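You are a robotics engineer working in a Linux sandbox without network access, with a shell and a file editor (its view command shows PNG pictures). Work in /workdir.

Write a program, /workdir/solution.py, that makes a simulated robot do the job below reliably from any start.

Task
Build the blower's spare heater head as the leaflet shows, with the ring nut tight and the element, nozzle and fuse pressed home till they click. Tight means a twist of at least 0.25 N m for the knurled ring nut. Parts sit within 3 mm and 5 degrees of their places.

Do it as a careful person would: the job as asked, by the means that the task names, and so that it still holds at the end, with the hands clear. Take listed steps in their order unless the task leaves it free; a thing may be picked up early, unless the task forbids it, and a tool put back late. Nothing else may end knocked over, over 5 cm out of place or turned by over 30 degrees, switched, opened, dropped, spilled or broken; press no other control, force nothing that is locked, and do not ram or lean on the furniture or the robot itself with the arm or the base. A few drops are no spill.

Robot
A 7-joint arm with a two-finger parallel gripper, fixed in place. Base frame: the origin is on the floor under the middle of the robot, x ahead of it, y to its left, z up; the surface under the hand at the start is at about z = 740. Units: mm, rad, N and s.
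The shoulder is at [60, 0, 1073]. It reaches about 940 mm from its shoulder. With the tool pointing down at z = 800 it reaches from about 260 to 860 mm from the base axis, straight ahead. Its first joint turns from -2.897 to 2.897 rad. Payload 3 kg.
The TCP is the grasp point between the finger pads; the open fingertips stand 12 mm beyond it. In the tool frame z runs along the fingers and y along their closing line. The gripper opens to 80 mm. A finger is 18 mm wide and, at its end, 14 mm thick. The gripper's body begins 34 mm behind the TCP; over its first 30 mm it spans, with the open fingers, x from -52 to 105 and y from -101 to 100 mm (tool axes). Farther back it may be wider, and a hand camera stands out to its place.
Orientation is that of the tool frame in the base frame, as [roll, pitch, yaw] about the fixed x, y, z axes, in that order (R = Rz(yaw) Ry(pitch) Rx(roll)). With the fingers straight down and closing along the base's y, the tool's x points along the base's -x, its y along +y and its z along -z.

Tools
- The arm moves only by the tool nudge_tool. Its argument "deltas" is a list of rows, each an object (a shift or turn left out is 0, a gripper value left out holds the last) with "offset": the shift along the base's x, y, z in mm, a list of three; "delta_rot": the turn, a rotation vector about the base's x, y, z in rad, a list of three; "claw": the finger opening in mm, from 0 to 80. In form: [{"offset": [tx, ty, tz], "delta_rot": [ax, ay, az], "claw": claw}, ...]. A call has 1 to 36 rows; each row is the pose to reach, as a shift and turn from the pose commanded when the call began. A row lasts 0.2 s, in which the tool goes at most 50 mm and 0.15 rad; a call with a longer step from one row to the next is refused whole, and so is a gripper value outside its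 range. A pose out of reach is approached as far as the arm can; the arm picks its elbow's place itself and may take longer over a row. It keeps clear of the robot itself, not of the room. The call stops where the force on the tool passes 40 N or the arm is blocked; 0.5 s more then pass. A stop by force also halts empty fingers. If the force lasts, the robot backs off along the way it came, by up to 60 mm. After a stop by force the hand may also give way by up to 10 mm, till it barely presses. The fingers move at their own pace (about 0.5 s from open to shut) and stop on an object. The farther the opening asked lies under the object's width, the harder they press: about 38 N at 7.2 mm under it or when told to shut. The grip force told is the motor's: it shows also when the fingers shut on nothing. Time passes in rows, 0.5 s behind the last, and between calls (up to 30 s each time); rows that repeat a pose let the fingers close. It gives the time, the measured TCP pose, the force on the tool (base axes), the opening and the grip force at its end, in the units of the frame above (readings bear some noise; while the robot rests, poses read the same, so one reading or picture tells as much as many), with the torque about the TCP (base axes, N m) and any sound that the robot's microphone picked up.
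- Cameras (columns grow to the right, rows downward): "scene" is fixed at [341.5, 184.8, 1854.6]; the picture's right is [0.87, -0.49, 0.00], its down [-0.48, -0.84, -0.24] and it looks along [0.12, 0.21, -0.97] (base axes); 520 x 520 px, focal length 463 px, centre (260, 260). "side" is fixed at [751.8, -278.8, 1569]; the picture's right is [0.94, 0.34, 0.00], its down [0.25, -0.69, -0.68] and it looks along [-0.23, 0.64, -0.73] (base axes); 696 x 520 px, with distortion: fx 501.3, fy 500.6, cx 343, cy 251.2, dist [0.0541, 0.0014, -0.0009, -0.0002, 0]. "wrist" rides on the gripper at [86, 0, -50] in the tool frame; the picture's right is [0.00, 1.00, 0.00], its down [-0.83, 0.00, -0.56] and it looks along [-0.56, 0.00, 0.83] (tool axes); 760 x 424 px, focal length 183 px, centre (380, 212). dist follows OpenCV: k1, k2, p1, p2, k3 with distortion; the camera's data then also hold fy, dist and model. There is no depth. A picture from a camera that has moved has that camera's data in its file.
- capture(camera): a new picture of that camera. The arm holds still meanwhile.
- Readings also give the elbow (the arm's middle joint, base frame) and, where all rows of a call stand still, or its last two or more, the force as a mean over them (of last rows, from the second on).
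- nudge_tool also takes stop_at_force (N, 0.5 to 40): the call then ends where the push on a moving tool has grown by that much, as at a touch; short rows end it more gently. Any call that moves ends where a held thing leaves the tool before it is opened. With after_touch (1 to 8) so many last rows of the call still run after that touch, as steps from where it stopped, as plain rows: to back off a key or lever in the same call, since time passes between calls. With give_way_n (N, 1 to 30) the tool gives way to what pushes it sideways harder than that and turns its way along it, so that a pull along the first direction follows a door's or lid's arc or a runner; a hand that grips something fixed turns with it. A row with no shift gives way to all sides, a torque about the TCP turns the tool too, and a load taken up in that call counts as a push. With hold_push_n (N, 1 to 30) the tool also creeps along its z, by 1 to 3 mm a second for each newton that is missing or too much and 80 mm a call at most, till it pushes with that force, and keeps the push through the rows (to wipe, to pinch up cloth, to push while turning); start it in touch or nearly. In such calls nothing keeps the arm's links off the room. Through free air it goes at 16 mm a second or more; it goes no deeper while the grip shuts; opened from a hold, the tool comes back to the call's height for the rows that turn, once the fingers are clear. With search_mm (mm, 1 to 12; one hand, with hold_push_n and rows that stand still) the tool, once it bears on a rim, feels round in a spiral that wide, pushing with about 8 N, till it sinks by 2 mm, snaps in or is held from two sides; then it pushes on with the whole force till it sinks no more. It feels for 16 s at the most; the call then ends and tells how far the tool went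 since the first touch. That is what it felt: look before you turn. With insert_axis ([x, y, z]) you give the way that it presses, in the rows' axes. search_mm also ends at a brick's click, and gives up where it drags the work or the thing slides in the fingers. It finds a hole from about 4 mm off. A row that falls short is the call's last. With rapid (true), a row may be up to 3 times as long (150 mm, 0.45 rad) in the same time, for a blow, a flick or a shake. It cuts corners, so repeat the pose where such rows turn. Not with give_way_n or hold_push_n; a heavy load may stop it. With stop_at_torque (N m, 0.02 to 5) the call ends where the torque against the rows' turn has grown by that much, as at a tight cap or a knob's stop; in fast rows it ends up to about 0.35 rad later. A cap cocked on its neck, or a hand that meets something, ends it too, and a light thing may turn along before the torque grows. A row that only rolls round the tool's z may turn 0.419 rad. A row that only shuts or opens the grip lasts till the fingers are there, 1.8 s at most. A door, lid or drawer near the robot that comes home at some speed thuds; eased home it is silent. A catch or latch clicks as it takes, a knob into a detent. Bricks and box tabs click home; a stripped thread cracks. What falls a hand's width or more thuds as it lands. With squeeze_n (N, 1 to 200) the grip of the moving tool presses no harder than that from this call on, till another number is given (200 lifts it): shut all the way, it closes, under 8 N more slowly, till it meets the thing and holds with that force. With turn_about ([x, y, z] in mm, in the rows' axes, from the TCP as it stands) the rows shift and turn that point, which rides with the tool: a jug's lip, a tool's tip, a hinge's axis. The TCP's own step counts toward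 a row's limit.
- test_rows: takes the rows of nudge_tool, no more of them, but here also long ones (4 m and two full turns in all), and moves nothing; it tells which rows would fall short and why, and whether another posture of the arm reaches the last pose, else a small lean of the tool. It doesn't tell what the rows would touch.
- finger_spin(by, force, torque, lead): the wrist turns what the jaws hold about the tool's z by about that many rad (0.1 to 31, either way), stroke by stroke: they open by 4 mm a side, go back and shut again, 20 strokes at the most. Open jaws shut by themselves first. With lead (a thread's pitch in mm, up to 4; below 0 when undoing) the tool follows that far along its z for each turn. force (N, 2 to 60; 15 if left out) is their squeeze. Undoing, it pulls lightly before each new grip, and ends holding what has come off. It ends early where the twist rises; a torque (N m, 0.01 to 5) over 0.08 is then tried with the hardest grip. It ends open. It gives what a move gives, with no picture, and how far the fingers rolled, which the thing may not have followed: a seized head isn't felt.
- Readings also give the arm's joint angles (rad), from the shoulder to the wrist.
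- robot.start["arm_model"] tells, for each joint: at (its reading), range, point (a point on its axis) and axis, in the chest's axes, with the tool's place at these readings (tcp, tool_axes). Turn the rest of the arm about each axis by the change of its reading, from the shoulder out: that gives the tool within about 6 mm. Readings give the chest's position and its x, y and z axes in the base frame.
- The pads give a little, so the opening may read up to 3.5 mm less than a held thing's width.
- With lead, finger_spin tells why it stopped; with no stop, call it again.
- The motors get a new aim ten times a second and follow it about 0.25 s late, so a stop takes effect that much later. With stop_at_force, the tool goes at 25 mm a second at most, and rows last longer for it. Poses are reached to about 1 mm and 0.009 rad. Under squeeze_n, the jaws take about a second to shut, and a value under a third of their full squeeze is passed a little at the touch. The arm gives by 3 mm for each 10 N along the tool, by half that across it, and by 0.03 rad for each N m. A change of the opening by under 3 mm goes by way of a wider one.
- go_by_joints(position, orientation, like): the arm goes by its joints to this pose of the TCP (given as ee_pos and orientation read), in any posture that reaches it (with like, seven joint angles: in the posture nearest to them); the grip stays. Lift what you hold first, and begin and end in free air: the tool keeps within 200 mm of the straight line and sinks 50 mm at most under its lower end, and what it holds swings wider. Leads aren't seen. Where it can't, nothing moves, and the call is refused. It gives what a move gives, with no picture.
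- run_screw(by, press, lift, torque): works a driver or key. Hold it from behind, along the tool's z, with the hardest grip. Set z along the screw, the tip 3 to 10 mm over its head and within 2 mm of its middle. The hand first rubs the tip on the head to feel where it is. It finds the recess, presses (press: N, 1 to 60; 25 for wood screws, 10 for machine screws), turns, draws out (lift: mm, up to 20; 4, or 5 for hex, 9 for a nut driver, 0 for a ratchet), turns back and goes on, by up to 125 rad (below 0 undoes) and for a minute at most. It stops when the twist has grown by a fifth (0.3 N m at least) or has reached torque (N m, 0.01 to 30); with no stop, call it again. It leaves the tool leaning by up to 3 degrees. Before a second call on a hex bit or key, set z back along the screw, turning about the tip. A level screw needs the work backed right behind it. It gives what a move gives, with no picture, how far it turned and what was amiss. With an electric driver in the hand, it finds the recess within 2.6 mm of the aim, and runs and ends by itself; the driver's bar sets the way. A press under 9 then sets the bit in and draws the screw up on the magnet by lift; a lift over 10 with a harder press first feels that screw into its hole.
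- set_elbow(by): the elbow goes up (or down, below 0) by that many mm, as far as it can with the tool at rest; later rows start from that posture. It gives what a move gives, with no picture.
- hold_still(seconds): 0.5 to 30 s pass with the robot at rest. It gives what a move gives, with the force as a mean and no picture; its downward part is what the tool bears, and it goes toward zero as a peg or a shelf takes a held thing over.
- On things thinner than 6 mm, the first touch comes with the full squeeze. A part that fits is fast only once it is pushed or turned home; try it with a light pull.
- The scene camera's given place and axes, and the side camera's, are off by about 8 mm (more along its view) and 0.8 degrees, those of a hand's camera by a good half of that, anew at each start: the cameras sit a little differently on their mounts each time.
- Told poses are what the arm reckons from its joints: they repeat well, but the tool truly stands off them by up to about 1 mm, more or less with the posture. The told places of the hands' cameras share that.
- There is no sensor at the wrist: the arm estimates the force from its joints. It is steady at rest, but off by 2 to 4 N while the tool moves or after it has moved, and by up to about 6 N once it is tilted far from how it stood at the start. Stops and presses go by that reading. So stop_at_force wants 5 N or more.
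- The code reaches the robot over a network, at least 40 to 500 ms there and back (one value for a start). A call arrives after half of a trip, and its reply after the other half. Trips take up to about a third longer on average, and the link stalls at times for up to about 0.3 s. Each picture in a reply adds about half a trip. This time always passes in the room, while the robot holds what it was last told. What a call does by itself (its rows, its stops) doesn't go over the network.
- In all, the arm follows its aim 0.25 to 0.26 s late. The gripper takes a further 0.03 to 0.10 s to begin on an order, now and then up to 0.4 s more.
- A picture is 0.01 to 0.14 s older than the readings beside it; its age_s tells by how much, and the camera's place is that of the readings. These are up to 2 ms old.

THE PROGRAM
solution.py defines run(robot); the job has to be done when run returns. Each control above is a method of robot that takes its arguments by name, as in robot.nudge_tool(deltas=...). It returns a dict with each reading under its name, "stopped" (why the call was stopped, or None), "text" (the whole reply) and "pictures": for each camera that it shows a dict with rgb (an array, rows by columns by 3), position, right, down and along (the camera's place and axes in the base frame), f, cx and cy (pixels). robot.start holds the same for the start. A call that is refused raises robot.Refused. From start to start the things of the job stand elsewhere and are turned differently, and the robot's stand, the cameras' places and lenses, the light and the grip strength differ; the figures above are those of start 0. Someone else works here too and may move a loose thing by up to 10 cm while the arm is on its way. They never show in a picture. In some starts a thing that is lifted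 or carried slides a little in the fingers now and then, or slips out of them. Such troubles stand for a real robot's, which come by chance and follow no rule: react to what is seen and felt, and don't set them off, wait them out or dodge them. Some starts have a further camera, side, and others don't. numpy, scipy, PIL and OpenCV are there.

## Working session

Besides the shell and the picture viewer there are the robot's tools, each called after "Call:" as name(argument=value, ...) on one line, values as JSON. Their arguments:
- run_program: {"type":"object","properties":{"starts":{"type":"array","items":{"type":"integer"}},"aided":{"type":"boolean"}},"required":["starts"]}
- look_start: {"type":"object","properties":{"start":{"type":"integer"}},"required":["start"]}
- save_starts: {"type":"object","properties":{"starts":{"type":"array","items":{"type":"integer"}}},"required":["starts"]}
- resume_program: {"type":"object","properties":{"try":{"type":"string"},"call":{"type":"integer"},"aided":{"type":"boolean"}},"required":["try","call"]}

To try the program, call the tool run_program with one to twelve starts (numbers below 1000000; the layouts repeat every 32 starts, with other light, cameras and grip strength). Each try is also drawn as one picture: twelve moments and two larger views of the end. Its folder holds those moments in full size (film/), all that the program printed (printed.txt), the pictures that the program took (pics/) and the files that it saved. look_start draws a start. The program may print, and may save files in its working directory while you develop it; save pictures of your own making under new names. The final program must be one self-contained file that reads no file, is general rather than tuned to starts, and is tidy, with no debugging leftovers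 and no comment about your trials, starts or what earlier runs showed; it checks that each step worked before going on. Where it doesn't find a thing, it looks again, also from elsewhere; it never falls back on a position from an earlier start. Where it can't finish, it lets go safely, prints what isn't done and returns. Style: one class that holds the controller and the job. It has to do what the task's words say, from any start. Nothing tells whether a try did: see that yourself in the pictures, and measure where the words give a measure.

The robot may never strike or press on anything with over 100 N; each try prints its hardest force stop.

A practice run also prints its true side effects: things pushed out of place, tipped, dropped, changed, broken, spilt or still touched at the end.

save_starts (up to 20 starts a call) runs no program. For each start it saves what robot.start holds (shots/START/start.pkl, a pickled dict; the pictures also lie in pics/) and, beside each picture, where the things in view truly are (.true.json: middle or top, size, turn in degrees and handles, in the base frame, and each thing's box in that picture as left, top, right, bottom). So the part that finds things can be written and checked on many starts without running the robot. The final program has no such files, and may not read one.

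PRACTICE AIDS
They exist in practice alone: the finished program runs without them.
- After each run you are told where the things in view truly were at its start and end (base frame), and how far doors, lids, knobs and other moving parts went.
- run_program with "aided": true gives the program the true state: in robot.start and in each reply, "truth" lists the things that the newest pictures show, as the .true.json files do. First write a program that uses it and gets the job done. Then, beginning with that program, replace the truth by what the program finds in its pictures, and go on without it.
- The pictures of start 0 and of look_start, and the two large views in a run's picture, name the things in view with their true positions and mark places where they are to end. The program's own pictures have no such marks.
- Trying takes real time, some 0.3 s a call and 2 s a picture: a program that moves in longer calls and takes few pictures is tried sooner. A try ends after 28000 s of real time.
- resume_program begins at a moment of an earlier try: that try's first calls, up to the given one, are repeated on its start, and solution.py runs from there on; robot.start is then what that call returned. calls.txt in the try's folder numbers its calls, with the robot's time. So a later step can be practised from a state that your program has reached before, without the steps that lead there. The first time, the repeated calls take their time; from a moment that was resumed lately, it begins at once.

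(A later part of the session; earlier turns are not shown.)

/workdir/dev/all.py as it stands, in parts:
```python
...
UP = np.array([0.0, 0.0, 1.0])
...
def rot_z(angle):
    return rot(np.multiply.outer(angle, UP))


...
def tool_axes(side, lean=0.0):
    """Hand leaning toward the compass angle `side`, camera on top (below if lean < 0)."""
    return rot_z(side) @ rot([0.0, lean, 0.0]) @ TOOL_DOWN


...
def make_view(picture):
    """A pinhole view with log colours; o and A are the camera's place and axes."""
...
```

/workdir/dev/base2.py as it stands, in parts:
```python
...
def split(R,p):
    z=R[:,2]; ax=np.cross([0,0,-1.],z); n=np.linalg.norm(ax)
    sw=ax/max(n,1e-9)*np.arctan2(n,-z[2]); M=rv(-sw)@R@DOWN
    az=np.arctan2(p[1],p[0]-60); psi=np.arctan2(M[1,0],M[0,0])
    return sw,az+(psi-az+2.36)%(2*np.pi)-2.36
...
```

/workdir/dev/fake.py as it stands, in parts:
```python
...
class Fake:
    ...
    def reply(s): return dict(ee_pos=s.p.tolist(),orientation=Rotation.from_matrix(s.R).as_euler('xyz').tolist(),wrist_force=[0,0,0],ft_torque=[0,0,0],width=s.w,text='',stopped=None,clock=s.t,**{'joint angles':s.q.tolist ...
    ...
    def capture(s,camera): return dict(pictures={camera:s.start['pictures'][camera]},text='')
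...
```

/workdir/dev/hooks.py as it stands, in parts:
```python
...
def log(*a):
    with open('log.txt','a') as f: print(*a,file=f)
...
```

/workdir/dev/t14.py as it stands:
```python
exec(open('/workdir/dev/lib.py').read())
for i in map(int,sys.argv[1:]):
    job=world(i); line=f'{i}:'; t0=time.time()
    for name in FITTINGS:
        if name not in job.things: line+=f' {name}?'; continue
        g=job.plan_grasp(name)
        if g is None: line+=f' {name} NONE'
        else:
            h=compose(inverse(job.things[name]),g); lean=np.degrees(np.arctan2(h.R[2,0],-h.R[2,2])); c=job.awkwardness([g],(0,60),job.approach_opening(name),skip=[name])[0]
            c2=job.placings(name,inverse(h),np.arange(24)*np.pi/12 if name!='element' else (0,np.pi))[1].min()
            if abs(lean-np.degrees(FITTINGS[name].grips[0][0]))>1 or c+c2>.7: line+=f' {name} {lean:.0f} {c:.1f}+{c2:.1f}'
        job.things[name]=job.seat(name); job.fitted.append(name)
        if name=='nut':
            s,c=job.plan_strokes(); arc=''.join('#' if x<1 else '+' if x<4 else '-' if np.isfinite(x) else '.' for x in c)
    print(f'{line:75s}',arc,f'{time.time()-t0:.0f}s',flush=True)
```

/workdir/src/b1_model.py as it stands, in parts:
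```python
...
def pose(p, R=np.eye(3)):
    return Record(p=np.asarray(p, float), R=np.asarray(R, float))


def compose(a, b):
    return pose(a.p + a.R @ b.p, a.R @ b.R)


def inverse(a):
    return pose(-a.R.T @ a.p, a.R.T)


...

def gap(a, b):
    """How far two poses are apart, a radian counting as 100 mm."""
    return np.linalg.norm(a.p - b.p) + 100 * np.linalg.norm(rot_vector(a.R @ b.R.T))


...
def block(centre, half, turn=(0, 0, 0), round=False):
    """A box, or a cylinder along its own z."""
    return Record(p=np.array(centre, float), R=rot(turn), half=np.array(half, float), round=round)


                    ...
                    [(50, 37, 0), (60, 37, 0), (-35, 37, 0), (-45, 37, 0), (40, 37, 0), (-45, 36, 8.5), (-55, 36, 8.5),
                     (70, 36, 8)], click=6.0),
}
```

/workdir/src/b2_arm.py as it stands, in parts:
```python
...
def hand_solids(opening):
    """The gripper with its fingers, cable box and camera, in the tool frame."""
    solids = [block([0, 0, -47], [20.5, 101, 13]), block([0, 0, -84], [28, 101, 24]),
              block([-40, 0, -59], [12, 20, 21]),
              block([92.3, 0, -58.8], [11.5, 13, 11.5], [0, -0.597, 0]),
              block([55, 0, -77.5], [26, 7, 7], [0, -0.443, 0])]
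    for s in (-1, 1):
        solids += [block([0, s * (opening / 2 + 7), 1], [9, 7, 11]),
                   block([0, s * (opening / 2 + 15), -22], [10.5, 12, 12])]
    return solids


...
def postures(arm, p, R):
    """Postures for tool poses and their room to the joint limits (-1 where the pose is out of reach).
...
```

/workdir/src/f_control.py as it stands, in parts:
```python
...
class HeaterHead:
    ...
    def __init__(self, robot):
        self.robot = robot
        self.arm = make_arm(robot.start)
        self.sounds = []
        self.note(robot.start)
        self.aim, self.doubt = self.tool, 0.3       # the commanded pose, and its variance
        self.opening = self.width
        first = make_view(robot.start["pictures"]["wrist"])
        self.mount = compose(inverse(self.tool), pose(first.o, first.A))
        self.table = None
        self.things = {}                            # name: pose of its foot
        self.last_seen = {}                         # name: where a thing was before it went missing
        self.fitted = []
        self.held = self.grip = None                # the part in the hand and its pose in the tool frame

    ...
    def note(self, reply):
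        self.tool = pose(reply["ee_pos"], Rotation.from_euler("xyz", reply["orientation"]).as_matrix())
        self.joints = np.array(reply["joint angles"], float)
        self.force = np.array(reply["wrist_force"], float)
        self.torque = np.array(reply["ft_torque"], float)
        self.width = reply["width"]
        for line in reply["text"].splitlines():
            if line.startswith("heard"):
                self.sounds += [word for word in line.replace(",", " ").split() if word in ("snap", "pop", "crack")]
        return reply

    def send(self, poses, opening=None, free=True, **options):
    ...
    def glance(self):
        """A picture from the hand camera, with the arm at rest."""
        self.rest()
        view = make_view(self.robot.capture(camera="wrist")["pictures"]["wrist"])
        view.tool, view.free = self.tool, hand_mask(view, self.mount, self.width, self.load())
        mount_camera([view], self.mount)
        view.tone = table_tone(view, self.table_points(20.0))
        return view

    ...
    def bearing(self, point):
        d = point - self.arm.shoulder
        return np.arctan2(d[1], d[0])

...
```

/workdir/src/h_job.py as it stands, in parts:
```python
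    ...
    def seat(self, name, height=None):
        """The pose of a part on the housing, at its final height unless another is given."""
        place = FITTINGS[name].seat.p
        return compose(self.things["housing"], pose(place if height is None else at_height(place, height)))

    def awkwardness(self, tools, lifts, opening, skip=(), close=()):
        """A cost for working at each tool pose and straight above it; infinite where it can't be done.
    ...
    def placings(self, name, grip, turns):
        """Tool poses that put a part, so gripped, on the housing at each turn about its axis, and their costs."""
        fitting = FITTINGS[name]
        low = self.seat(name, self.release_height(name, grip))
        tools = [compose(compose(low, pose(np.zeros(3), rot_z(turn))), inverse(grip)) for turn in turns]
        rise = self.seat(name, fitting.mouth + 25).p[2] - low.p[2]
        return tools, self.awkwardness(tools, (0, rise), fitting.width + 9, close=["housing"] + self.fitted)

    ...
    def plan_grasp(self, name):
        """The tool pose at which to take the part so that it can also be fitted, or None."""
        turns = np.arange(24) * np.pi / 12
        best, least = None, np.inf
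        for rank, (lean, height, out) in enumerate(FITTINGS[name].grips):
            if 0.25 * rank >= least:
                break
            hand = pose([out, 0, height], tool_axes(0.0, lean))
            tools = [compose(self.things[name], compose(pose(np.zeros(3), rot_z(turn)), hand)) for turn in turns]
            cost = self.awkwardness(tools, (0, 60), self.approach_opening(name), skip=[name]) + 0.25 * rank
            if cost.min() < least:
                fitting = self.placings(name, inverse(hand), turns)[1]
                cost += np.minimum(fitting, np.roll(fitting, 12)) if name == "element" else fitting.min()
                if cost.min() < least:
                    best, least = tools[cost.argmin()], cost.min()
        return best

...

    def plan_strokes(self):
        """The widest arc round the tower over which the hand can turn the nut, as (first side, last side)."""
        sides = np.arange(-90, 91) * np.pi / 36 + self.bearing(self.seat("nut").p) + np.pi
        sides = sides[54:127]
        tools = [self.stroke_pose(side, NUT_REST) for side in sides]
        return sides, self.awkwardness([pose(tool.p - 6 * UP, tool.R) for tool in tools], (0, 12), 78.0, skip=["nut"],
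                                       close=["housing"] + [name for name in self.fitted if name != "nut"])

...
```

```bash
cd /workdir && cut -c1-200 runs/015_start1/printed.txt | head -70; cut -c1-160 runs/017_start1/printed.txt | tail -32
```

```text
     T nozzle [413.0, -259.0, 766.0] y-72.0 t0 [740.0, 792.0]
at nozzle t 477.4 p [ 468.9 -295.2  760.7] err [-0.1 -0.2 -0.3] [-0.002  0.003  0.   ] F [1.1, 1.1, 0.7] T [-0.01, 0.1, 0.16] w 80.0 g 0.1
gripped t 478.9 p [ 468.9 -295.1  760.8] err [-0.1 -0.1 -0.2] [-0.003  0.002  0.   ] F [1.0, 1.3, 0.5] T [-0.02, 0.06, 0.13] w 0.0 g 25.5
     T nozzle [409.0, -256.0, 766.0] y-72.0 t0 [740.0, 792.0]
     T nozzle [409.0, -256.0, 766.0] y-72.0 t0 [740.0, 792.0]
up t 481.2 p [ 468.4 -295.2  999.8] err [-0.6 -0.2 -0.2] [-0.001  0.001  0.   ] F [0.7, 0.6, 1.0] T [-0.04, 0.14, 0.0] w 0.0 g 25.5
over t 486.1 p [563.2 164.6 974.4] err [-0.4 -0.1 -0.6] [ 0.002  0.    -0.001] F [0.5, 1.1, -0.5] T [-0.03, 0.06, 0.16] w 0.0 g 25.8
     T nozzle [409.0, -256.0, 766.0] y-72.0 t0 [740.0, 792.0] | guard [563.0, 165.0, 876.0] y-139.0 t0 [816.0, 937.0]
down t 489.4 p [563.8 164.6 959. ] err [ 0.2 -0.1  0. ] [ 0.002  0.    -0.001] F [1.3, 0.3, 1.2] T [0.01, 0.13, 0.15] w 0.0 g 25.6
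     T nozzle [409.0, -256.0, 766.0] y-72.0 t0 [740.0, 792.0]
down t 490.5 p [563.7 164.6 957.1] err [ 0.1 -0.1  0.1] [ 0.002  0.    -0.001] F [1.1, -0.1, 1.1] T [0.05, 0.16, 0.11] w 0.0 g 25.7
     T nozzle [409.0, -256.0, 766.0] y-72.0 t0 [740.0, 792.0]
down t 491.5 p [563.7 164.6 955.2] err [ 0.1 -0.1  0.2] [ 0.002  0.    -0.001] F [0.8, -0.1, 1.2] T [0.01, 0.11, 0.13] w 0.0 g 25.7
     T nozzle [409.0, -256.0, 766.0] y-72.0 t0 [740.0, 792.0]
down t 492.6 p [563.7 164.6 953.1] err [ 0.1 -0.1  0.1] [ 0.002  0.    -0.001] F [0.4, 0.2, 0.8] T [0.09, 0.02, 0.08] w 0.0 g 25.3
     T nozzle [409.0, -256.0, 766.0] y-72.0 t0 [740.0, 792.0]
down t 493.6 p [563.7 164.4 951.5] err [ 0.1 -0.3  0.5] [ 0.002  0.    -0.001] F [0.7, -0.2, 1.1] T [0.07, 0.05, 0.11] w 0.0 g 25.5
     T nozzle [409.0, -256.0, 766.0] y-72.0 t0 [740.0, 792.0]
down t 494.7 p [563.8 164.5 948.8] err [ 0.2 -0.2 -0.2] [ 0.002  0.    -0.001] F [0.9, 0.1, 0.7] T [0.05, 0.09, 0.18] w 0.0 g 25.7
     T nozzle [409.0, -256.0, 766.0] y-72.0 t0 [740.0, 792.0]
down t 495.7 p [563.5 164.5 946.8] err [-0.1 -0.2 -0.2] [ 0.002  0.    -0.001] F [1.1, 0.0, 0.3] T [0.08, -0.04, 0.35] w 0.0 g 26.0
     T nozzle [409.0, -256.0, 766.0] y-72.0 t0 [740.0, 792.0]
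down t 496.8 p [563.7 164.7 945. ] err [0.1 0.  0. ] [ 0.002  0.    -0.001] F [1.1, 0.6, 0.6] T [0.0, 0.01, 0.38] w 0.0 g 25.7
     T nozzle [409.0, -256.0, 766.0] y-72.0 t0 [740.0, 792.0]
down t 497.8 p [563.5 164.6 942.9] err [-0.1 -0.1 -0.1] [ 0.002  0.    -0.001] F [1.2, 0.3, 0.5] T [0.09, 0.13, 0.28] w 0.0 g 25.7
     T nozzle [409.0, -256.0, 766.0] y-72.0 t0 [740.0, 792.0]
down t 498.9 p [563.6 164.6 941. ] err [ 0.  -0.1  0. ] [ 0.002  0.    -0.001] F [0.6, 0.0, 0.0] T [0.03, 0.02, 0.17] w 0.0 g 25.8
     T nozzle [409.0, -256.0, 766.0] y-72.0 t0 [740.0, 792.0]
down t 499.9 p [563.5 164.4 939.1] err [-0.1 -0.3  0.1] [ 0.002  0.    -0.001] F [0.1, 0.0, 0.2] T [0.1, -0.1, 0.19] w 0.0 g 25.8
     T nozzle [409.0, -256.0, 766.0] y-72.0 t0 [740.0, 792.0]
down t 500.9 p [563.6 164.5 936.9] err [ 0.  -0.2 -0.1] [ 0.002  0.    -0.001] F [0.9, 0.8, -0.4] T [-0.01, 0.03, 0.17] w 0.0 g 25.9
     T nozzle [409.0, -256.0, 766.0] y-72.0 t0 [740.0, 792.0]
down t 502.0 p [563.5 164.5 935. ] err [-0.1 -0.2  0. ] [ 0.002  0.    -0.001] F [0.5, 1.3, -1.1] T [0.1, 0.08, 0.11] w 0.0 g 25.5
     T nozzle [409.0, -256.0, 766.0] y-72.0 t0 [740.0, 792.0]
down t 503.1 p [563.7 164.5 933.1] err [ 0.1 -0.2  0.1] [ 0.002  0.    -0.001] F [0.6, 1.7, -0.7] T [0.01, 0.06, 0.08] w 0.0 g 25.5
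     T nozzle [409.0, -256.0, 766.0] y-72.0 t0 [740.0, 792.0]
down t 504.1 p [563.8 164.4 930.9] err [ 0.2 -0.3 -0.1] [ 0.002  0.    -0.001] F [0.5, 2.1, -0.1] T [-0.08, 0.05, 0.11] w 0.0 g 26.2
     T nozzle [409.0, -256.0, 766.0] y-72.0 t0 [740.0, 792.0]
down t 505.2 p [563.9 164.6 930.5] err [ 0.3 -0.1  1.5] [ 0.001 -0.002 -0.001] F [0.0, 1.4, 3.3] T [-0.07, 0.02, 0.17] w 0.0 g 25.3
     T nozzle [409.0, -256.0, 766.0] y-72.0 t0 [740.0, 792.0]
down t 506.2 p [563.9 164.6 930.5] err [ 0.3 -0.1  3. ] [ 0.001 -0.001 -0.003] F [-1.8, 0.9, 6.6] T [-0.11, 0.01, 0.14] w 0.0 g 25.4
     T nozzle [409.0, -256.0, 766.0] y-72.0 t0 [740.0, 792.0] | guard [563.0, 165.0, 876.0] y-139.0 t0 [816.0, 937.0]
pull t 507.7 p [564.  164.7 932.8] err [0.1 0.1 0.3] [ 0.002  0.    -0.001] F [0.8, 1.5, -0.1] T [0.02, 0.05, 0.04] w 0.0 g 25.9
     T nozzle [409.0, -256.0, 766.0] y-72.0 t0 [740.0, 792.0] | guard [563.0, 165.0, 876.0] y-139.0 t0 [816.0, 937.0]
open t 514.4 p [563.3 165.3 932.6] err [-0.7  0.6 -0.2] [ 0.     0.    -0.003] F [-1.1, 4.5, 0.3] T [0.01, 0.13, 0.0] w 4.6 g 0.1
     T nozzle [409.0, -256.0, 766.0] y-72.0 t0 [740.0, 792.0] | guard [563.0, 165.0, 876.0] y-139.0 t0 [816.0, 937.0] | housing [549.0, 155.0, 778.0] y179.0 t0 [740.0, 816.0]
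   >> ['stopped in row 6: the force on the tool passed its limit at 42 N (the readings are from after the stop); the commanded pose is now the measured one']
     T fuse [477.0, 21.0, 761.0] y-75.0 t13 [739.0, 783.0]
   >> ['stopped in row 2: the force on the tool passed its limit at 54 N (the readings are from after the stop); the commanded pose is now the measured one']
     T fuse [475.0, 28.0, 749.0] y-26.0 t86 [737.0, 761.0]
   >> ['heard: pop', 'stopped in row 3: the force on the tool passed its limit at 40 N (the readings are from after the stop); the commanded pose is now the measured one']
   >> ["stopped in row 2: the force on the tool changed by as much as was asked; the commanded pose now lies on the row's line, as far along as the tool got"]
gripped t 525.3 p [503.3  17.  930.4] err [8.4 4.3 0.7] [0.004 0.019 0.049] F [3.0, 0.5, 4.4] T [0.38, -0.07, 0.07] w 0.0 g 26.0
     T fuse [477.0, 44.0, 748.0] y-17.0 t90 [738.0, 757.0]
   >> ['stopped in row 2: the force on the tool passed its limit at 60 N (the readings are from after the stop); the commanded pose is now the measured one']
     T fuse [477.0, 44.0, 748.0] y-16.0 t90 [739.0, 757.0] | housing [509.0, 29.0, 789.0] y-175.0 t9 [738.0, 840.0]
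up t 526.5 p [507.9  22.7 926.6] err [13.5  9.6 -1.3] [ 0.018 -0.031  0.044] F [2.8, -0.5, 6.5] T [0.38, -0.25, 0.05] w 0.0 g 0.0
     J [0.478, 0.223, -0.344, 2.164, -0.173, 1.295, -0.293] [202.1, 43.0, 1364.1]
gripped t 523.2 p [474.3  17.9 776.8] err [ 0.3 -0.1 -0.2] [-0.001 -0.004 -0.002] F [0.9, -0.9, 1.4] T [0.18, -0.11, 0.07] w 14.8 g 32.6
     T fuse [474.0, 18.0, 760.0] y-76.0 t0 [740.0, 780.0]
     T fuse [473.0, 18.0, 1003.0] y-76.0 t0 [983.0, 1023.0]
up t 525.7 p [ 473.2   18.2 1020.2] err [-0.8  0.2  0.2] [ 0.001 -0.003 -0.001] F [0.9, -0.6, 0.6] T [0.23, 0.01, 0.05] w 14.8 g 32.6
     J [0.045, 0.148, -0.194, 2.049, 0.37, 1.759, 0.354] [187.0, -10.0, 1374.0]
     J [0.319, 0.164, 0.087, 1.969, -0.319, 1.831, -0.335] [184.1, 49.0, 1370.9]
     J [0.435, -0.199, 0.244, 2.482, -0.99, 1.072, -1.021] [66.0, 24.9, 1399.0]
     J [0.41, 0.129, 0.246, 2.487, -1.248, 0.972, -0.654] [162.0, 66.1, 1376.0]
     T fuse [483.0, 185.0, 883.0] y90.0 t0 [863.0, 903.0] | housing [549.0, 155.0, 778.0] y179.0 t0 [740.0, 816.0]
over t 540.3 p [502.  165.2 849.8] err [-0.5 -0.6 -0.2] [ 0.    -0.001 -0.002] F [1.2, 3.2, 1.2] T [0.02, 0.17, -0.17] w 14.8 g 33.0
     J [0.382, 0.276, 0.195, 2.442, -1.395, 0.93, -0.546] [205.9, 76.0, 1355.0]
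     T fuse [503.0, 165.0, 833.0] y90.0 t0 [813.0, 853.0]
[502.7 166.  825.4] [ 0.2  0.2 -0.6] [2.5, 2.6, 2.4] 14.8 [503.0, 166.0, 809.0] [789.0, 829.0] 0
[502.6 165.9 824.1] [0.1 0.1 0.1] [2.5, 2.0, 2.3] 14.8 [503.0, 166.0, 807.0] [787.0, 827.0] 0
[502.8 165.9 822. ] [0.3 0.1 0. ] [2.0, 2.1, 2.3] 14.8 [503.0, 166.0, 805.0] [785.0, 825.0] 0
[502.7 166.1 820.1] [0.2 0.3 0.1] [1.8, 2.4, 2.5] 14.8 [503.0, 166.0, 803.0] [783.0, 823.0] 0
[502.1 166.  819.1] [-0.4  0.2  1.1] [-0.2, 1.3, 6.0] 14.8 [503.0, 166.0, 802.0] [782.0, 822.0] 0
[502.  165.8 815.7] [-0.5  0.  -0.3] [-1.0, 2.3, 2.1] 14.8 [502.0, 166.0, 799.0] [779.0, 819.0] 0
[502.  165.9 814. ] [-0.5  0.1  0. ] [-1.6, 1.7, 2.1] 14.8 [502.0, 166.0, 797.0] [777.0, 817.0] 0
[502.  165.9 812. ] [-0.5  0.1  0. ] [-1.9, 1.6, 2.0] 14.8 [502.0, 166.0, 795.0] [775.0, 815.0] 0
[502.1 165.9 809.9] [-0.4  0.1 -0.1] [-2.2, 1.8, 2.0] 14.8 [502.0, 166.0, 793.0] [773.0, 813.0] 0
   >> ['heard: snap']
[501.3 165.8 808. ] [-1.2  0.   0. ] [-2.6, 1.7, 1.6] 14.8 [502.0, 166.0, 791.0] [771.0, 811.0] 0
   >> ['heard: pop']
pull t 554.8 p [501.6 165.7 810.1] err [ 0.3 -0.1  0.6] [ 0.001 -0.002 -0.003] F [2.7, 2.1, 1.4] T [0.13, 0.27, -0.2] w 14.8 g 33.0
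     T fuse [502.0, 166.0, 793.0] y91.0 t0 [773.0, 813.0]
open t 556.9 p [501.4 165.8 809.8] err [-0.2  0.1 -0.3] [ 0.    -0.001 -0.002] F [2.6, 2.4, 1.4] T [0.09, 0.26, -0.22] w 29.9 g 0.0
     T fuse [502.0, 166.0, 792.0] y91.0 t0 [772.0, 812.0] | housing [549.0, 155.0, 778.0] y179.0 t0 [740.0, 816.0]
```

```bash
cd /workdir && cut -c1-190 runs/014_start1/printed.txt | grep -v '^     T' | head -40; grep -v '^     T' runs/013_start1/printed.txt | cut -c1-190 | tail -24; grep 'T nut' runs/013_start1/printed.txt | cut -c1-150 | tail -8
```

```text
back t 417.9 p [559.9 167.6 816.7] err [ 0.2 -0.3 -0.3] [0.001 0.003 0.003] F [1.5, 5.0, 1.2] T [0.26, 0.15, -0.56] w 75.4 g 0.0
free t 418.9 p [559.9 167.6 817.8] err [ 0.2 -0.3 -0.2] [ 0.001  0.003 -0.001] F [1.7, 4.7, 1.3] T [0.31, 0.23, -0.52] w 75.4 g 0.2
grip t 420.5 p [560.1 168.  817.8] err [ 0.4  0.1 -0.2] [-0.     0.001  0.   ] F [2.1, 4.6, 1.8] T [0.37, 0.28, -0.58] w 57.1 g 33.0
press 0 t 421.6 p [560.1 168.  817.8] err [ 0.4  0.1 -0.2] [-0.     0.    -0.001] F [2.1, 4.6, 1.6] T [0.28, 0.26, -0.56] w 57.1 g 32.7
turn t 422.6 p [560.2 168.  817.8] err [ 0.4 -0.  -0.2] [-0.     0.001  0.021] F [1.2, 3.3, 2.4] T [0.34, 0.2, 0.13] w 57.1 g 33.3
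turn t 423.6 p [559.3 168.5 817.6] err [-0.6  0.4 -0.4] [-0.001  0.001  0.013] F [-1.1, 5.1, 1.8] T [0.35, 0.15, 0.0] w 56.8 g 32.0
turn t 424.7 p [559.2 169.4 817.7] err [-0.9  1.2 -0.3] [-0.001  0.001  0.017] F [-1.8, 5.5, 1.4] T [0.3, 0.14, 0.03] w 56.5 g 30.8
turn t 425.7 p [558.5 170.2 817.6] err [-1.7  1.9 -0.4] [ 0.     0.002 -0.003] F [-5.3, 6.8, 2.6] T [0.46, 0.17, -0.34] w 56.0 g 30.0
turn t 426.8 p [559.  169.9 817.6] err [-1.3  1.5 -0.4] [0.002 0.003 0.004] F [-1.8, 7.3, 2.2] T [0.47, 0.12, -0.28] w 56.0 g 29.4
still t 428.0 p [558.9 169.9 817.6] err [-1.4  1.5 -0.4] [0.002 0.003 0.004] F [-1.8, 6.8, 1.9] T [0.6, 0.08, -0.13] w 56.0 g 29.4
unpress t 429.1 p [558.9 169.9 817.6] err [-1.4  1.5 -0.4] [0.002 0.003 0.006] F [-1.7, 7.0, 2.0] T [0.56, 0.19, -0.22] w 56.0 g 29.0
open t 431.8 p [558.9 169.9 817.6] err [-1.4  1.5 -0.4] [0.002 0.003 0.005] F [1.6, 3.9, 1.2] T [0.51, 0.13, -0.42] w 76.0 g 0.0
free t 432.9 p [558.9 169.9 817.6] err [-1.4  1.5 -0.4] [0.002 0.003 0.004] F [1.8, 4.0, 1.4] T [0.5, 0.15, -0.43] w 76.0 g 0.1
grip t 434.4 p [558.9 169.9 817.6] err [-1.4  1.5 -0.4] [0.002 0.003 0.004] F [1.8, 3.6, 1.4] T [0.61, 0.22, -0.31] w 55.7 g 33.4
press 3 t 435.4 p [558.9 169.9 817.6] err [-1.4  1.5  2.6] [0.002 0.003 0.004] F [-3.7, 6.7, 11.4] T [0.41, 0.25, -0.48] w 55.7 g 33.0
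turn t 436.5 p [559.4 169.6 817.6] err [-1.   1.1  2.6] [-0.001  0.003  0.016] F [-4.5, 4.7, 11.5] T [0.42, 0.35, -0.01] w 55.7 g 32.8
turn t 437.6 p [559.8 169.3 817.6] err [-0.7  0.7  2.6] [-0.002  0.003  0.023] F [-4.0, 2.9, 11.0] T [0.33, 0.2, 0.57] w 55.7 g 32.5
turn t 438.6 p [560.3 169.3 817.6] err [-0.3  0.6  2.6] [-0.004  0.004  0.031] F [-4.9, 2.1, 10.9] T [0.41, 0.28, 0.59] w 55.7 g 32.8
turn t 439.7 p [560.6 169.1 817.5] err [-0.1  0.3  2.5] [-0.004  0.006  0.031] F [-4.4, 2.5, 11.8] T [0.45, 0.37, 0.7] w 55.7 g 33.4
turn t 440.7 p [560.7 169.2 817.3] err [-0.2  0.3  2.3] [-0.001  0.002  0.033] F [-3.0, 2.6, 12.0] T [0.23, 0.26, 0.89] w 56.0 g 33.2
still t 442.0 p [560.8 169.2 817.3] err [-0.1  0.3  2.3] [-0.002  0.001  0.03 ] F [-2.6, 3.2, 12.0] T [0.26, 0.21, 0.54] w 56.0 g 32.9
unpress t 443.0 p [560.8 169.2 817.3] err [-0.1  0.3 -0.7] [-0.001  0.001  0.028] F [-3.2, 4.0, 3.8] T [0.18, 0.17, 0.49] w 56.0 g 32.9
open t 445.4 p [561.6 168.1 818.3] err [ 0.7 -0.8  0.3] [-0.001  0.002  0.001] F [-0.6, 3.2, 2.1] T [0.45, 0.11, -0.05] w 76.0 g 0.0
free t 446.4 p [561.6 168.1 818.3] err [ 0.7 -0.8  0.3] [-0.001  0.002  0.001] F [-0.7, 3.1, 2.2] T [0.47, 0.09, -0.04] w 76.0 g 0.0
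grip t 448.0 p [561.6 168.  818.3] err [ 0.7 -0.9  0.3] [-0.001  0.002  0.001] F [-0.4, 3.1, 2.5] T [0.46, 0.19, -0.06] w 56.3 g 33.0
press 6 t 449.0 p [561.6 168.  818.3] err [ 0.7 -0.9  6.3] [-0.004 -0.001  0.003] F [-4.9, 1.3, 20.4] T [0.43, 0.24, 0.1] w 56.3 g 32.7
turn t 450.1 p [561.6 168.1 818. ] err [ 0.6 -0.9  6. ] [-0.009 -0.006  0.023] F [-4.1, -0.9, 19.8] T [0.4, 0.26, 0.72] w 56.3 g 32.9
turn t 451.1 p [561.9 168.  817.5] err [ 0.8 -1.   5.5] [-0.005 -0.003  0.024] F [-3.6, -1.4, 22.2] T [0.49, 0.26, 0.8] w 56.5 g 32.9
turn t 452.2 p [561.8 168.1 816.7] err [ 0.5 -1.   4.7] [-0.001 -0.001  0.018] F [-1.6, -0.3, 18.0] T [0.47, 0.2, 0.49] w 56.8 g 33.3
turn t 453.2 p [561.9 168.2 816.2] err [ 0.5 -1.   4.2] [-0.    -0.003  0.018] F [-1.7, -0.6, 15.0] T [0.63, 0.15, 0.32] w 57.1 g 32.7
turn t 454.3 p [562.  168.  815.8] err [ 0.5 -1.2  3.8] [0.    0.001 0.021] F [-1.5, -1.1, 13.9] T [0.82, 0.11, 0.66] w 57.1 g 33.0
still t 455.6 p [562.1 168.  815.8] err [ 0.6 -1.2  3.8] [0.   0.   0.02] F [-1.0, -0.9, 14.1] T [0.8, 0.28, 0.43] w 57.1 g 32.4
unpress t 456.6 p [562.1 168.  815.8] err [ 0.6 -1.2 -2.2] [0.    0.001 0.016] F [2.2, -1.0, 2.3] T [0.93, -0.11, 0.58] w 57.1 g 32.9
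open t 459.0 p [561.5 168.8 818.2] err [-0.  -0.4  0.2] [-0.001  0.    -0.002] F [0.8, 2.0, 3.1] T [0.67, 0.12, -0.23] w 76.0 g 0.0
at nozzle t 476.3 p [ 469.6 -295.3  761.4] err [ 0.6 -0.3  0.4] [ 0.001 -0.001  0.001] F [1.5, 1.0, 1.1] T [-0.04, 0.07, 0.18] w 80.0 g 0.1
gripped t 477.7 p [ 469.5 -295.3  761.5] err [ 0.5 -0.3  0.5] [ 0.001 -0.001  0.001] F [1.4, 1.2, 1.0] T [-0.06, 0.09, 0.18] w 0.0 g 25.3
up t 480.0 p [ 468.6 -295.  1000.2] err [-0.4  0.   0.2] [ 0.003 -0.002  0.   ] F [1.1, 0.6, -1.0] T [-0.04, 0.05, 0.04] w 0.0 g 26.0
over t 485.0 p [564.3 164.8 974.9] err [ 0.7  0.1 -0.1] [ 0.003  0.001 -0.003] F [1.1, 1.6, 0.0] T [-0.14, 0.06, 0.06] w 0.0 g 25.8
down t 486.6 p [564.3 164.7 973.9] err [0.7 0.  0.4] [ 0.003  0.001 -0.003] F [0.6, 1.9, -0.4] T [-0.15, 0.09, 0.02] w 0.0 g 26.1
down t 487.6 p [564.2 164.8 971.5] err [ 0.6  0.1 -0.5] [ 0.003  0.001 -0.003] F [0.8, 1.6, 0.4] T [-0.13, 0.06, 0.07] w 0.0 g 25.3
grip t 369.8 p [559.9 167.7 817.9] err [ 0.3 -0.1 -0.1] [-0.    -0.001  0.002] F [1.4, 3.6, 0.6] T [0.15, 0.18, -0.27] w 56.8 g 10.1
turned None t 372.8 p [563.5 169.4 818. ] err [-0.1 -0.2  0. ] [0.    0.005 0.003] F [1.0, 2.5, 4.2] T [0.82, 0.16, -0.12] w 56.8 g 9.8
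open t 373.8 p [563.5 169.4 817.9] err [-0.1 -0.2 -0.1] [0.    0.005 0.004] F [1.0, 2.5, 4.1] T [0.81, 0.08, -0.11] w 75.7 g 0.0
   H [563.46 164.65   0.  ]
grip t 378.3 p [560.3 167.4 818.3] err [ 0.7 -0.4  0.3] [-0.001 -0.001  0.001] F [0.0, 3.6, 0.7] T [0.25, 0.2, -0.35] w 57.7 g 9.5
turned None t 380.8 p [563.4 169.  818.1] err [-0.2 -0.6  0.1] [-0.002  0.004  0.001] F [0.2, 1.9, 5.7] T [0.86, 0.14, 0.04] w 57.7 g 9.6
open t 381.8 p [563.4 169.1 818. ] err [-0.2 -0.5  0. ] [-0.002  0.004  0.001] F [0.1, 2.4, 5.4] T [0.88, -0.07, 0.0] w 75.7 g 0.1
   H [563.39 164.77   0.  ]
grip t 386.3 p [560.3 167.2 818.2] err [ 0.8 -0.8  0.2] [-0.002 -0.001  0.   ] F [0.4, 4.8, 2.5] T [0.32, 0.29, -0.45] w 57.4 g 9.5
turned None t 388.8 p [563.6 171.6 818.2] err [0.1 1.8 0.2] [ 0.005  0.005 -0.003] F [0.1, 3.9, 5.2] T [0.98, -0.16, -0.05] w 56.0 g 9.8
open t 389.8 p [564.1 169.5 818. ] err [ 0.6 -0.3  0. ] [ 0.004 -0.004 -0.002] F [1.0, 1.2, 4.5] T [0.86, 0.0, 0.0] w 76.0 g 0.0
   H [563.39 164.77   0.  ]
grip t 394.3 p [560.1 167.5 817.4] err [ 0.6 -0.5  0.4] [0.001 0.001 0.002] F [0.8, 5.2, 1.0] T [0.3, 0.2, -0.52] w 57.1 g 10.0
turned None t 397.3 p [563.5 169.2 817.5] err [ 0.  -0.6  0.5] [0.    0.003 0.004] F [-1.9, 0.4, 9.3] T [0.88, 0.19, 0.19] w 57.7 g 12.1
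open t 398.7 p [563.5 169.2 817.4] err [ 0.  -0.6  0.4] [0.    0.003 0.005] F [0.2, 2.2, 5.4] T [0.96, 0.09, -0.06] w 75.7 g 0.0
   H [563.39 164.76   0.  ]
grip t 403.2 p [560.5 167.3 816.9] err [ 1.  -0.6 -0.1] [-0.001 -0.004  0.   ] F [1.5, 4.4, 0.7] T [0.23, 0.19, -0.55] w 56.8 g 9.6
turned None t 405.7 p [563.8 170.5 817.4] err [0.3 0.7 0.4] [-0.002  0.001  0.008] F [-0.6, 3.7, 4.7] T [0.84, -0.06, 0.18] w 57.7 g 12.0
open t 406.5 p [563.6 169.4 817.2] err [ 0.1 -0.4  0.2] [-0.002  0.001  0.001] F [2.0, 2.5, 4.7] T [0.86, -0.03, -0.28] w 75.7 g 0.1
   H [563.53 164.67   0.  ]
grip t 411.0 p [560.  167.8 817.1] err [ 0.3 -0.1  0.1] [-0.002 -0.     0.001] F [2.2, 3.8, 0.7] T [0.19, 0.14, -0.48] w 57.4 g 9.9
turned None t 414.4 p [563.7 169.  816.9] err [ 0.1 -0.7 -0.1] [ 0.003 -0.001  0.01 ] F [-0.1, 0.1, 4.9] T [0.89, -0.03, 0.13] w 57.4 g 13.4
open t 415.4 p [564.  169.2 816.8] err [ 0.4 -0.5 -0.2] [ 0.003 -0.001  0.   ] F [2.3, 1.1, 4.4] T [0.94, 0.02, -0.17] w 75.4 g 0.0
   H [563.6  164.72   0.  ]
     T nut [564.0, 165.0, 816.0] y-90.0 t0 [805.0, 826.0] | housing [549.0, 154.0, 778.0] y-178.0 t0 [740.0, 816.0]
     T nut [564.0, 165.0, 815.0] y-140.0 t0 [805.0, 826.0] | housing [549.0, 154.0, 778.0] y-178.0 t0 [740.0, 816.0]
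     T nut [564.0, 165.0, 815.0] y169.0 t0 [805.0, 826.0] | housing [549.0, 154.0, 778.0] y-178.0 t0 [740.0, 816.0]
     T nut [564.0, 165.0, 815.0] y117.0 t0 [804.0, 825.0] | housing [549.0, 154.0, 778.0] y-178.0 t0 [740.0, 816.0]
     T nut [564.0, 165.0, 814.0] y72.0 t0 [804.0, 825.0] | housing [549.0, 154.0, 778.0] y-178.0 t0 [740.0, 816.0]
     T nut [564.0, 165.0, 814.0] y61.0 t0 [804.0, 825.0] | housing [549.0, 154.0, 778.0] y-179.0 t0 [740.0, 816.0]
     T nut [564.0, 165.0, 814.0] y57.0 t0 [804.0, 825.0] | housing [549.0, 155.0, 778.0] y-179.0 t0 [740.0, 816.0]
     T nut [564.0, 165.0, 814.0] y55.0 t0 [804.0, 825.0] | housing [549.0, 155.0, 778.0] y179.0 t0 [740.0, 816.0]
```

```bash
cd /workdir && cat dev/e6.py; cut -c1-190 runs/010_start1/printed.txt | tail -22;  cut -c1-190 runs/009_start1/printed.txt | tail -32
```

```text
def run(robot):
    b=B(robot); T=b.truth
    def tip(): return b.p+b.R[:,2]*108.4
    def sh(t): print(t,'tip',tip().round(2),'p',b.p,'F',b.last['wrist_force'],'T',b.last['ft_torque'],[(n,T[n]['centre'],T[n]['tilt']) for n in ('guard','element')])
    sh('0')
    for d in ([0.3,0,0],[0.3,0,0],[0.3,0,0],[-0.3,0,0],[-0.3,0,0],[-0.3,0,0],[0,0.5,0],[0,0.5,0],[0,-.5,0],[0,-.5,0]):
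        b.rel(d,hold=1); sh(str(d))
    for k in range(9):
        b.rel([0,0,-3],n=3,stop_at_force=5); sh('dn')
    for k in range(6):
        b.rel([0,0,-14],n=5,stop_at_force=5); sh('dn')
    b.grip(60); sh('open'); b.rel([0,0,50],n=2); sh('up'); b.cap(tag='guard')
    b.save()
[0, 0.5, 0] tip [563.56 165.76 913.8 ] p [ 563.3  165.5 1022.2] F [0.4, 0.4, -1.5] T [-0.12, -0.1, 0.19] [('guard', [564.0, 166.0, 975.0], 0), ('element', [563.0, 164.0, 853.0], 0)]
[0, -0.5, 0] tip [563.66 165.76 913.8 ] p [ 563.4  165.5 1022.2] F [0.5, 0.2, -1.4] T [-0.1, -0.12, 0.23] [('guard', [564.0, 166.0, 975.0], 0), ('element', [563.0, 164.0, 853.0], 0)]
[0, -0.5, 0] tip [563.36 164.66 913.5 ] p [ 563.1  164.4 1021.9] F [0.5, 0.1, -1.3] T [-0.03, -0.06, 0.2] [('guard', [564.0, 165.0, 974.0], 0), ('element', [563.0, 164.0, 853.0], 0)]
dn tip [563.36 164.83 911.1 ] p [ 563.2  164.6 1019.5] F [-0.2, 0.4, -1.8] T [0.0, -0.08, 0.15] [('guard', [564.0, 165.0, 972.0], 0), ('element', [563.0, 164.0, 853.0], 0)]
dn tip [563.26 164.63 907.6 ] p [ 563.1  164.4 1016. ] F [-0.3, 0.6, -1.8] T [-0.13, -0.07, 0.24] [('guard', [564.0, 165.0, 968.0], 0), ('element', [563.0, 164.0, 853.0], 0)]
dn tip [563.56 164.76 905.  ] p [ 563.3  164.5 1013.4] F [-0.4, 0.9, -2.0] T [-0.04, -0.15, 0.28] [('guard', [564.0, 165.0, 966.0], 0), ('element', [563.0, 164.0, 853.0], 0)]
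dn tip [563.46 164.86 902.  ] p [ 563.2  164.6 1010.4] F [-0.5, 0.5, -1.6] T [-0.01, -0.12, 0.33] [('guard', [564.0, 165.0, 963.0], 0), ('element', [563.0, 164.0, 853.0], 0)]
dn tip [563.46 164.73 898.6 ] p [ 563.3  164.5 1007. ] F [-0.3, 0.1, -2.2] T [0.0, -0.1, 0.23] [('guard', [564.0, 165.0, 960.0], 0), ('element', [563.0, 164.0, 853.0], 0)]
dn tip [563.56 164.73 895.9 ] p [ 563.4  164.5 1004.3] F [0.4, -0.1, -1.5] T [0.13, -0.06, 0.21] [('guard', [564.0, 165.0, 957.0], 0), ('element', [563.0, 164.0, 853.0], 0)]
dn tip [563.56 164.93 893.  ] p [ 563.4  164.7 1001.4] F [0.1, -0.7, -1.5] T [0.13, -0.1, 0.13] [('guard', [564.0, 165.0, 954.0], 0), ('element', [563.0, 164.0, 853.0], 0)]
dn tip [563.56 164.83 890.8 ] p [563.4 164.6 999.2] F [-0.2, -0.7, -0.2] T [0.24, -0.01, 0.17] [('guard', [564.0, 165.0, 952.0], 0), ('element', [563.0, 164.0, 853.0], 0)]
   >> ["stopped in row 3: the force on the tool changed by as much as was asked; the commanded pose now lies on the row's line, as far along as the tool got"]
dn tip [564.06 165.03 890.3 ] p [563.9 164.8 998.7] F [0.0, -0.7, -1.3] T [0.17, -0.03, 0.17] [('guard', [564.0, 164.0, 951.0], 1), ('element', [563.0, 164.0, 853.0], 0)]
dn tip [563.66 165.16 876.6 ] p [563.4 164.9 985. ] F [0.5, -0.3, 0.3] T [0.03, 0.05, 0.17] [('guard', [563.0, 165.0, 937.0], 1), ('element', [563.0, 164.0, 853.0], 0)]
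dn tip [563.66 165.16 862.8 ] p [563.4 164.9 971.2] F [0.8, 0.8, -0.1] T [0.1, -0.05, 0.26] [('guard', [563.0, 165.0, 924.0], 1), ('element', [563.0, 164.0, 853.0], 0)]
dn tip [564.06 165.46 848.2 ] p [563.8 165.2 956.6] F [1.1, 0.3, -0.1] T [0.0, 0.03, 0.08] [('guard', [563.0, 165.0, 909.0], 1), ('element', [563.0, 164.0, 853.0], 0)]
dn tip [563.86 165.03 834.  ] p [563.7 164.8 942.4] F [0.9, -0.6, -1.1] T [0.12, 0.05, 0.13] [('guard', [563.0, 164.0, 895.0], 1), ('element', [563.0, 164.0, 853.0], 0)]
dn tip [563.86 164.73 820.3 ] p [563.7 164.5 928.7] F [0.4, 0.6, -0.9] T [0.07, -0.02, 0.17] [('guard', [563.0, 164.0, 881.0], 1), ('element', [563.0, 164.0, 853.0], 0)]
   >> ["stopped in row 3: the force on the tool changed by as much as was asked; the commanded pose now lies on the row's line, as far along as the tool got"]
dn tip [563.96 164.76 816.2 ] p [563.7 164.5 924.6] F [-0.3, 0.7, 1.3] T [0.1, -0.14, 0.23] [('guard', [563.0, 164.0, 877.0], 1), ('element', [563.0, 164.0, 853.0], 0)]
open tip [563.96 164.76 816.2 ] p [563.7 164.5 924.6] F [-0.1, 1.0, 0.9] T [0.1, -0.16, 0.21] [('guard', [562.0, 164.0, 877.0], 0), ('element', [563.0, 164.0, 853.0], 0)]
up tip [563.86 165.16 866.4 ] p [563.6 164.9 974.8] F [1.4, 0.1, -0.7] T [0.16, 0.11, 0.01] [('guard', [562.0, 164.0, 877.0], 0), ('element', [563.0, 164.0, 853.0], 0)]
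     T sleeve [563.0, 164.0, 849.0] yaw 4.0 tilt 0 [804.0, 895.0]
at disc t 64.8 p [532.6 482.5 763.4] err [-0.4 -0.5  0.4] [0.005 0.    0.   ] F [-0.2, 0.7, 0.9] T [0.05, -0.08, 0.25] w 49.9 g 0.1
gripped t 66.1 p [532.6 482.6 763.4] err [-0.4 -0.4  0.4] [0.006 0.    0.   ] F [-0.1, 0.6, 0.9] T [0.04, -0.03, 0.25] w 31.0 g 33.5
     T disc [533.0, 483.0, 755.0] yaw 172.0 tilt 0 [749.0, 761.0]
lifted t 70.0 p [ 532.6  483.1 1020.1] err [-0.4  0.1  0.1] [-0.006 -0.002  0.001] F [-0.6, 0.0, -0.8] T [0.07, -0.04, 0.06] w 31.0 g 33.3
     T disc [533.0, 483.0, 1012.0] yaw 172.0 tilt 0 [1006.0, 1018.0]
over t 75.3 p [564.5 165.  928.1] err [0.9 0.5 0.1] [-0.006  0.001 -0.001] F [-0.5, -0.3, 0.2] T [0.11, -0.1, 0.18] w 31.0 g 33.0
     T disc [565.0, 165.0, 920.0] yaw -171.0 tilt 1 [914.0, 926.0]
     T housing [549.0, 154.0, 778.0] yaw -178.0 tilt 0 [740.0, 816.0]
   >> ["stopped in row 5: the force on the tool changed by as much as was asked; the commanded pose now lies on the row's line, as far along as the tool got"]
touch t 77.3 p [563.7 165.  910.6] err [  0.1   0.5 -17.4] [-0.006  0.001 -0.001] F [0.6, 0.0, 2.7] T [0.09, 0.09, 0.24] w 31.0 g 33.0
     T disc [564.0, 165.0, 902.0] yaw -171.0 tilt 0 [896.0, 908.0]
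     T element [563.0, 164.0, 853.0] yaw 2.0 tilt 0 [794.0, 912.0]
open t 78.8 p [563.7 165.  910.5] err [  0.1   0.5 -17.5] [-0.006  0.001 -0.001] F [1.0, 0.3, 1.2] T [0.05, 0.05, 0.25] w 44.9 g 0.1
     T disc [564.0, 165.0, 902.0] yaw -171.0 tilt 0 [896.0, 908.0]
at guard t 88.0 p [ 507.9 -102.9  848.4] err [-0.1  0.1  0.4] [-0.001  0.002  0.002] F [0.3, 0.5, 0.7] T [0.1, 0.07, 0.16] w 63.8 g 0.1
gripped t 89.3 p [ 507.7 -103.4  848.4] err [-0.3 -0.4  0.4] [ 0.002  0.002 -0.001] F [0.0, -0.4, 1.7] T [0.03, -0.09, 0.14] w 43.5 g 33.1
     T guard [508.0, -103.0, 801.0] yaw -164.0 tilt 0 [740.0, 861.0]
lifted t 93.1 p [ 508.1 -103.5 1060. ] err [ 0.1 -0.5  0. ] [ 0.001 -0.    -0.   ] F [1.0, 0.2, -1.5] T [0.0, 0.22, 0.11] w 43.5 g 32.8
     T guard [508.0, -104.0, 1013.0] yaw -164.0 tilt 1 [952.0, 1073.0]
over t 97.6 p [ 563.   164.6 1022.5] err [-0.6  0.1  0.5] [ 0.002 -0.002  0.001] F [0.2, 0.2, -1.2] T [-0.03, -0.05, 0.14] w 43.5 g 33.0
     T guard [564.0, 165.0, 975.0] yaw -136.0 tilt 0 [914.0, 1036.0]
     T housing [549.0, 154.0, 778.0] yaw -178.0 tilt 0 [740.0, 816.0]
   >> ['heard: pop', "stopped in row 3: the force on the tool changed by as much as was asked; the commanded pose now lies on the row's line, as far along as the tool got"]
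touch t 99.9 p [564.3 164.8 998.3] err [  0.7   0.3 -23.7] [ 0.002 -0.002  0.001] F [-0.3, 0.8, -1.4] T [0.18, -0.18, 0.26] w 43.5 g 32.9
     T guard [561.0, 163.0, 951.0] yaw -136.0 tilt 6 [887.0, 1015.0]
     T element [559.0, 163.0, 855.0] yaw 2.0 tilt 5 [795.0, 915.0]
open t 101.4 p [563.5 165.  999.1] err [ -0.1   0.5 -22.9] [ 0.002 -0.002  0.001] F [-0.2, 0.8, -0.4] T [0.13, -0.07, 0.25] w 57.4 g 0.0
     T guard [564.0, 164.0, 877.0] yaw -139.0 tilt 0 [816.0, 937.0]
     T disc [564.0, 165.0, 903.0] yaw -172.0 tilt 0 [897.0, 909.0]
     T sleeve [564.0, 164.0, 849.0] yaw 5.0 tilt 0 [804.0, 895.0]
     T element [563.0, 164.0, 854.0] yaw 1.0 tilt 0 [795.0, 913.0]
```

```bash
cd /workdir && python - <<'E'
import re
def sub(f,a,b):
    s=open(f).read(); assert s.count(a)==1,(f,a,s.count(a)); open(f,'w').write(s.replace(a,b))
sub('src/b2_arm.py','block([-40, 0, -59], [12, 20, 21])','block([-39.1, 0, -59], [11.1, 20, 21])')
sub('src/b2_arm.py','block([92.3, 0, -58.8], [11.5, 13, 11.5], [0, -0.597, 0])','block([92.3, 0, -60.5], [9.5, 13, 11.5], [0, -0.597, 0])')
sub('src/b1_model.py','''def gap(a, b):''','''def lifted(frame, by):
    return pose(frame.p + by * UP, frame.R)


def turned(frame, angle):
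    return pose(frame.p, frame.R @ rot_z(angle))


def gap(a, b):''')
sub('src/b1_model.py','''                     (70, 36, 8)], click=6.0),
}''','''                     (70, 36, 8), (74, 43, 3)], click=6.0),
}
NUT_HOLDS = [pose([out, 0, height], tool_axes(0.0, np.radians(lean)))       # the hand on the seated nut
             for lean, height, out in ((76, 19, 5), (73, 24, 7), (80, 14, 5))]
TURNS = np.arange(24) * np.pi / 12''')
sub('src/f_control.py','''        self.sounds = []
''','''        self.clicks = 0                             # how many parts have clicked home and stayed there
''')
sub('src/f_control.py','''        for line in reply["text"].splitlines():
            if line.startswith("heard"):
                self.sounds += [word for word in line.replace(",", " ").split() if word in ("snap", "pop", "crack")]
        return reply
''','''        return self.listen(reply)

    def listen(self, reply):
        for line in reply["text"].splitlines():
            if line.startswith("heard"):
                self.clicks += line.count("snap") - line.count("pop")
        return reply
''')
sub('src/f_control.py','''make_view(self.robot.capture(camera="wrist")["pictures"]["wrist"])''','''make_view(self.listen(self.robot.capture(camera="wrist"))["pictures"]["wrist"])''')
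s=open('src/h_job.py').read()
s=s[:s.index('    def plan_strokes')]
s=s.replace('''compose(compose(low, pose(np.zeros(3), rot_z(turn))), inverse(grip))''','compose(turned(low, turn), inverse(grip))')
s=s.replace('''        turns = np.arange(24) * np.pi / 12
        best, least''','''        best, least''').replace('''compose(self.things[name], compose(pose(np.zeros(3), rot_z(turn)), hand)) for turn in turns]''','compose(turned(self.things[name], turn), hand) for turn in TURNS]').replace('inverse(hand), turns)','inverse(hand), TURNS)')
s+='''    def nut_hold(self, hold, side):
        return compose(pose(self.seat("nut").p, rot_z(side)), hold)

    def plan_strokes(self):
        """How to hold the nut and between which sides of the tower the hand can turn it, or None."""
        sides = self.bearing(self.seat("nut").p) + np.linspace(0.5, 2 * np.pi - 0.5, 76)
        best, merit = None, -np.inf
        for rank, hold in enumerate(NUT_HOLDS):
            tools = [self.nut_hold(hold, side) for side in sides]
            cost = self.awkwardness([lifted(tool, -1) for tool in tools], (0, 65, 130), 78.0, skip=["nut"],
                                    close=["housing", "guard"])
            q, _ = postures(self.arm, np.array([tool.p for tool in tools]), np.array([tool.R for tool in tools]))
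            smooth = np.abs(np.diff(q, axis=0)).max(1) < 0.3
            for low, count in itertools.product(range(len(sides)), range(2, 22)):
                if low + count < len(sides) and smooth[low:low + count].all():
                    value = np.log(count) - 0.45 * cost[low:low + count + 1].max() - 0.15 * rank
                    if value > merit:
                        best, merit = Record(hold=hold, first=sides[low + count], last=sides[low]), value
        return best
'''
open('src/h_job.py','w').write(s)
s=open('dev/t14.py').read()
s=s.replace("""s,c=job.plan_strokes(); arc=''.join('#' if x<1 else '+' if x<4 else '-' if np.isfinite(x) else '.' for x in c)""","""s=job.plan_strokes(); b=job.bearing(job.seat('nut').p)+np.pi
            arc='NO ARC' if s is None else f"hold {[h is s.hold for h in NUT_HOLDS].index(True)} {np.degrees(s.last-b):.0f}..{np.degrees(s.first-b):.0f} c {job.awkwardness([lifted(job.nut_hold(s.hold,a),-1) for a in np.linspace(s.first,s.last,6)],(0,65,130),78.,skip=['nut'],close=['housing','guard']).max():.1f} r {np.linalg.norm(job.seat('nut').p[:2]-[60,0]):.0f}" """)
open('dev/t14.py','w').write(s)
E
export OMP_NUM_THREADS=1; (python dev/t14.py $(seq 0 15) > /tmp/a.txt 2>&1 &  python dev/t14.py $(seq 16 31) > /tmp/b.txt 2>&1; wait); cat /tmp/a.txt /tmp/b.txt
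```

```text
0: disc 35 0.8+0.0 nozzle 20 0.1+0.0                                        hold 1 -151..-67 c 0.1 r 528 7s
1:                                                                          hold 0 -151..-67 c 0.1 r 529 4s
2: guard 90 2.2+0.1 fuse NONE                                               hold 0 22..103 c 0.4 r 675 9s
3: sleeve -20 0.0+0.0 guard 20 0.1+0.0                                      hold 0 -135..-50 c 0.1 r 555 5s
4:                                                                          hold 0 63..147 c 0.3 r 454 6s
5: nozzle 20 0.2+0.0                                                        hold 0 22..103 c 0.3 r 484 5s
6:                                                                          hold 0 -135..-50 c 0.1 r 570 5s
7: sleeve -80 0.1+0.0 nozzle 20 0.1+0.0                                     hold 0 22..107 c 0.3 r 588 7s
8:                                                                          hold 0 -123..-38 c 0.2 r 609 4s
9:                                                                          hold 0 22..95 c 0.3 r 709 5s
10: sleeve -35 0.0+0.0 disc 20 0.0+0.0 nozzle 20 0.0+0.0                    hold 0 -151..-67 c 0.1 r 500 6s
11: nozzle 20 0.1+0.0                                                       hold 1 -135..-50 c 0.1 r 558 6s
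12: guard 20 0.0+0.0 nozzle 20 0.1+0.0                                      hold 1 -111..-26 c 0.2 r 652 5s
13:                                                                         hold 0 22..107 c 0.3 r 617 5s
14: nozzle 20 0.1+0.0                                                       hold 0 67..151 c 0.3 r 405 5s
15:                                                                         hold 0 67..151 c 0.3 r 498 5s
16: sleeve 70 0.2+0.1                                                       hold 1 22..103 c 0.3 r 690 5s
17: sleeve 35 0.2+0.0 nozzle 20 0.1+0.0                                     hold 0 22..103 c 0.3 r 677 5s
18: sleeve NONE                                                             hold 0 -95..-22 c 0.2 r 707 5s
19: sleeve 20 0.3+0.0 fuse NONE                                             hold 0 50..135 c 0.3 r 576 5s
20: sleeve -80 0.5+0.0                                                      hold 0 50..135 c 0.3 r 578 6s
21:                                                                         hold 0 -151..-67 c 0.1 r 475 6s
22: disc 20 0.1+0.0                                                         hold 0 67..151 c 0.3 r 491 4s
23: disc NONE nozzle 35 0.2+0.0                                             hold 0 54..139 c 0.3 r 562 4s
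24: guard -50 0.3+0.0                                                       hold 0 -87..-18 c 0.3 r 745 6s
25: element 20 0.1+0.2 sleeve 20 0.0+0.2 disc -20 0.0+0.0 guard 20 0.0+0.2 nozzle -20 0.1+0.0 fuse -35 0.0+0.1 hold 1 63..71 c 0.9 r 818 6s
26: sleeve -50 0.2+0.0                                                      hold 0 -111..-26 c 0.2 r 634 5s
27:                                                                         hold 0 -151..-79 c 0.1 r 443 5s
28:                                                                         hold 1 -127..-42 c 0.1 r 600 5s
29: guard 20 0.1+0.0 nozzle 20 0.1+0.0                                      hold 1 -99..-22 c 0.2 r 700 5s
30: guard 20 0.1+0.0 fuse NONE                                              hold 0 22..95 c 0.3 r 708 6s
31: sleeve -20 0.1+0.0                                                      hold 1 18..63 c 0.3 r 752 6s
```

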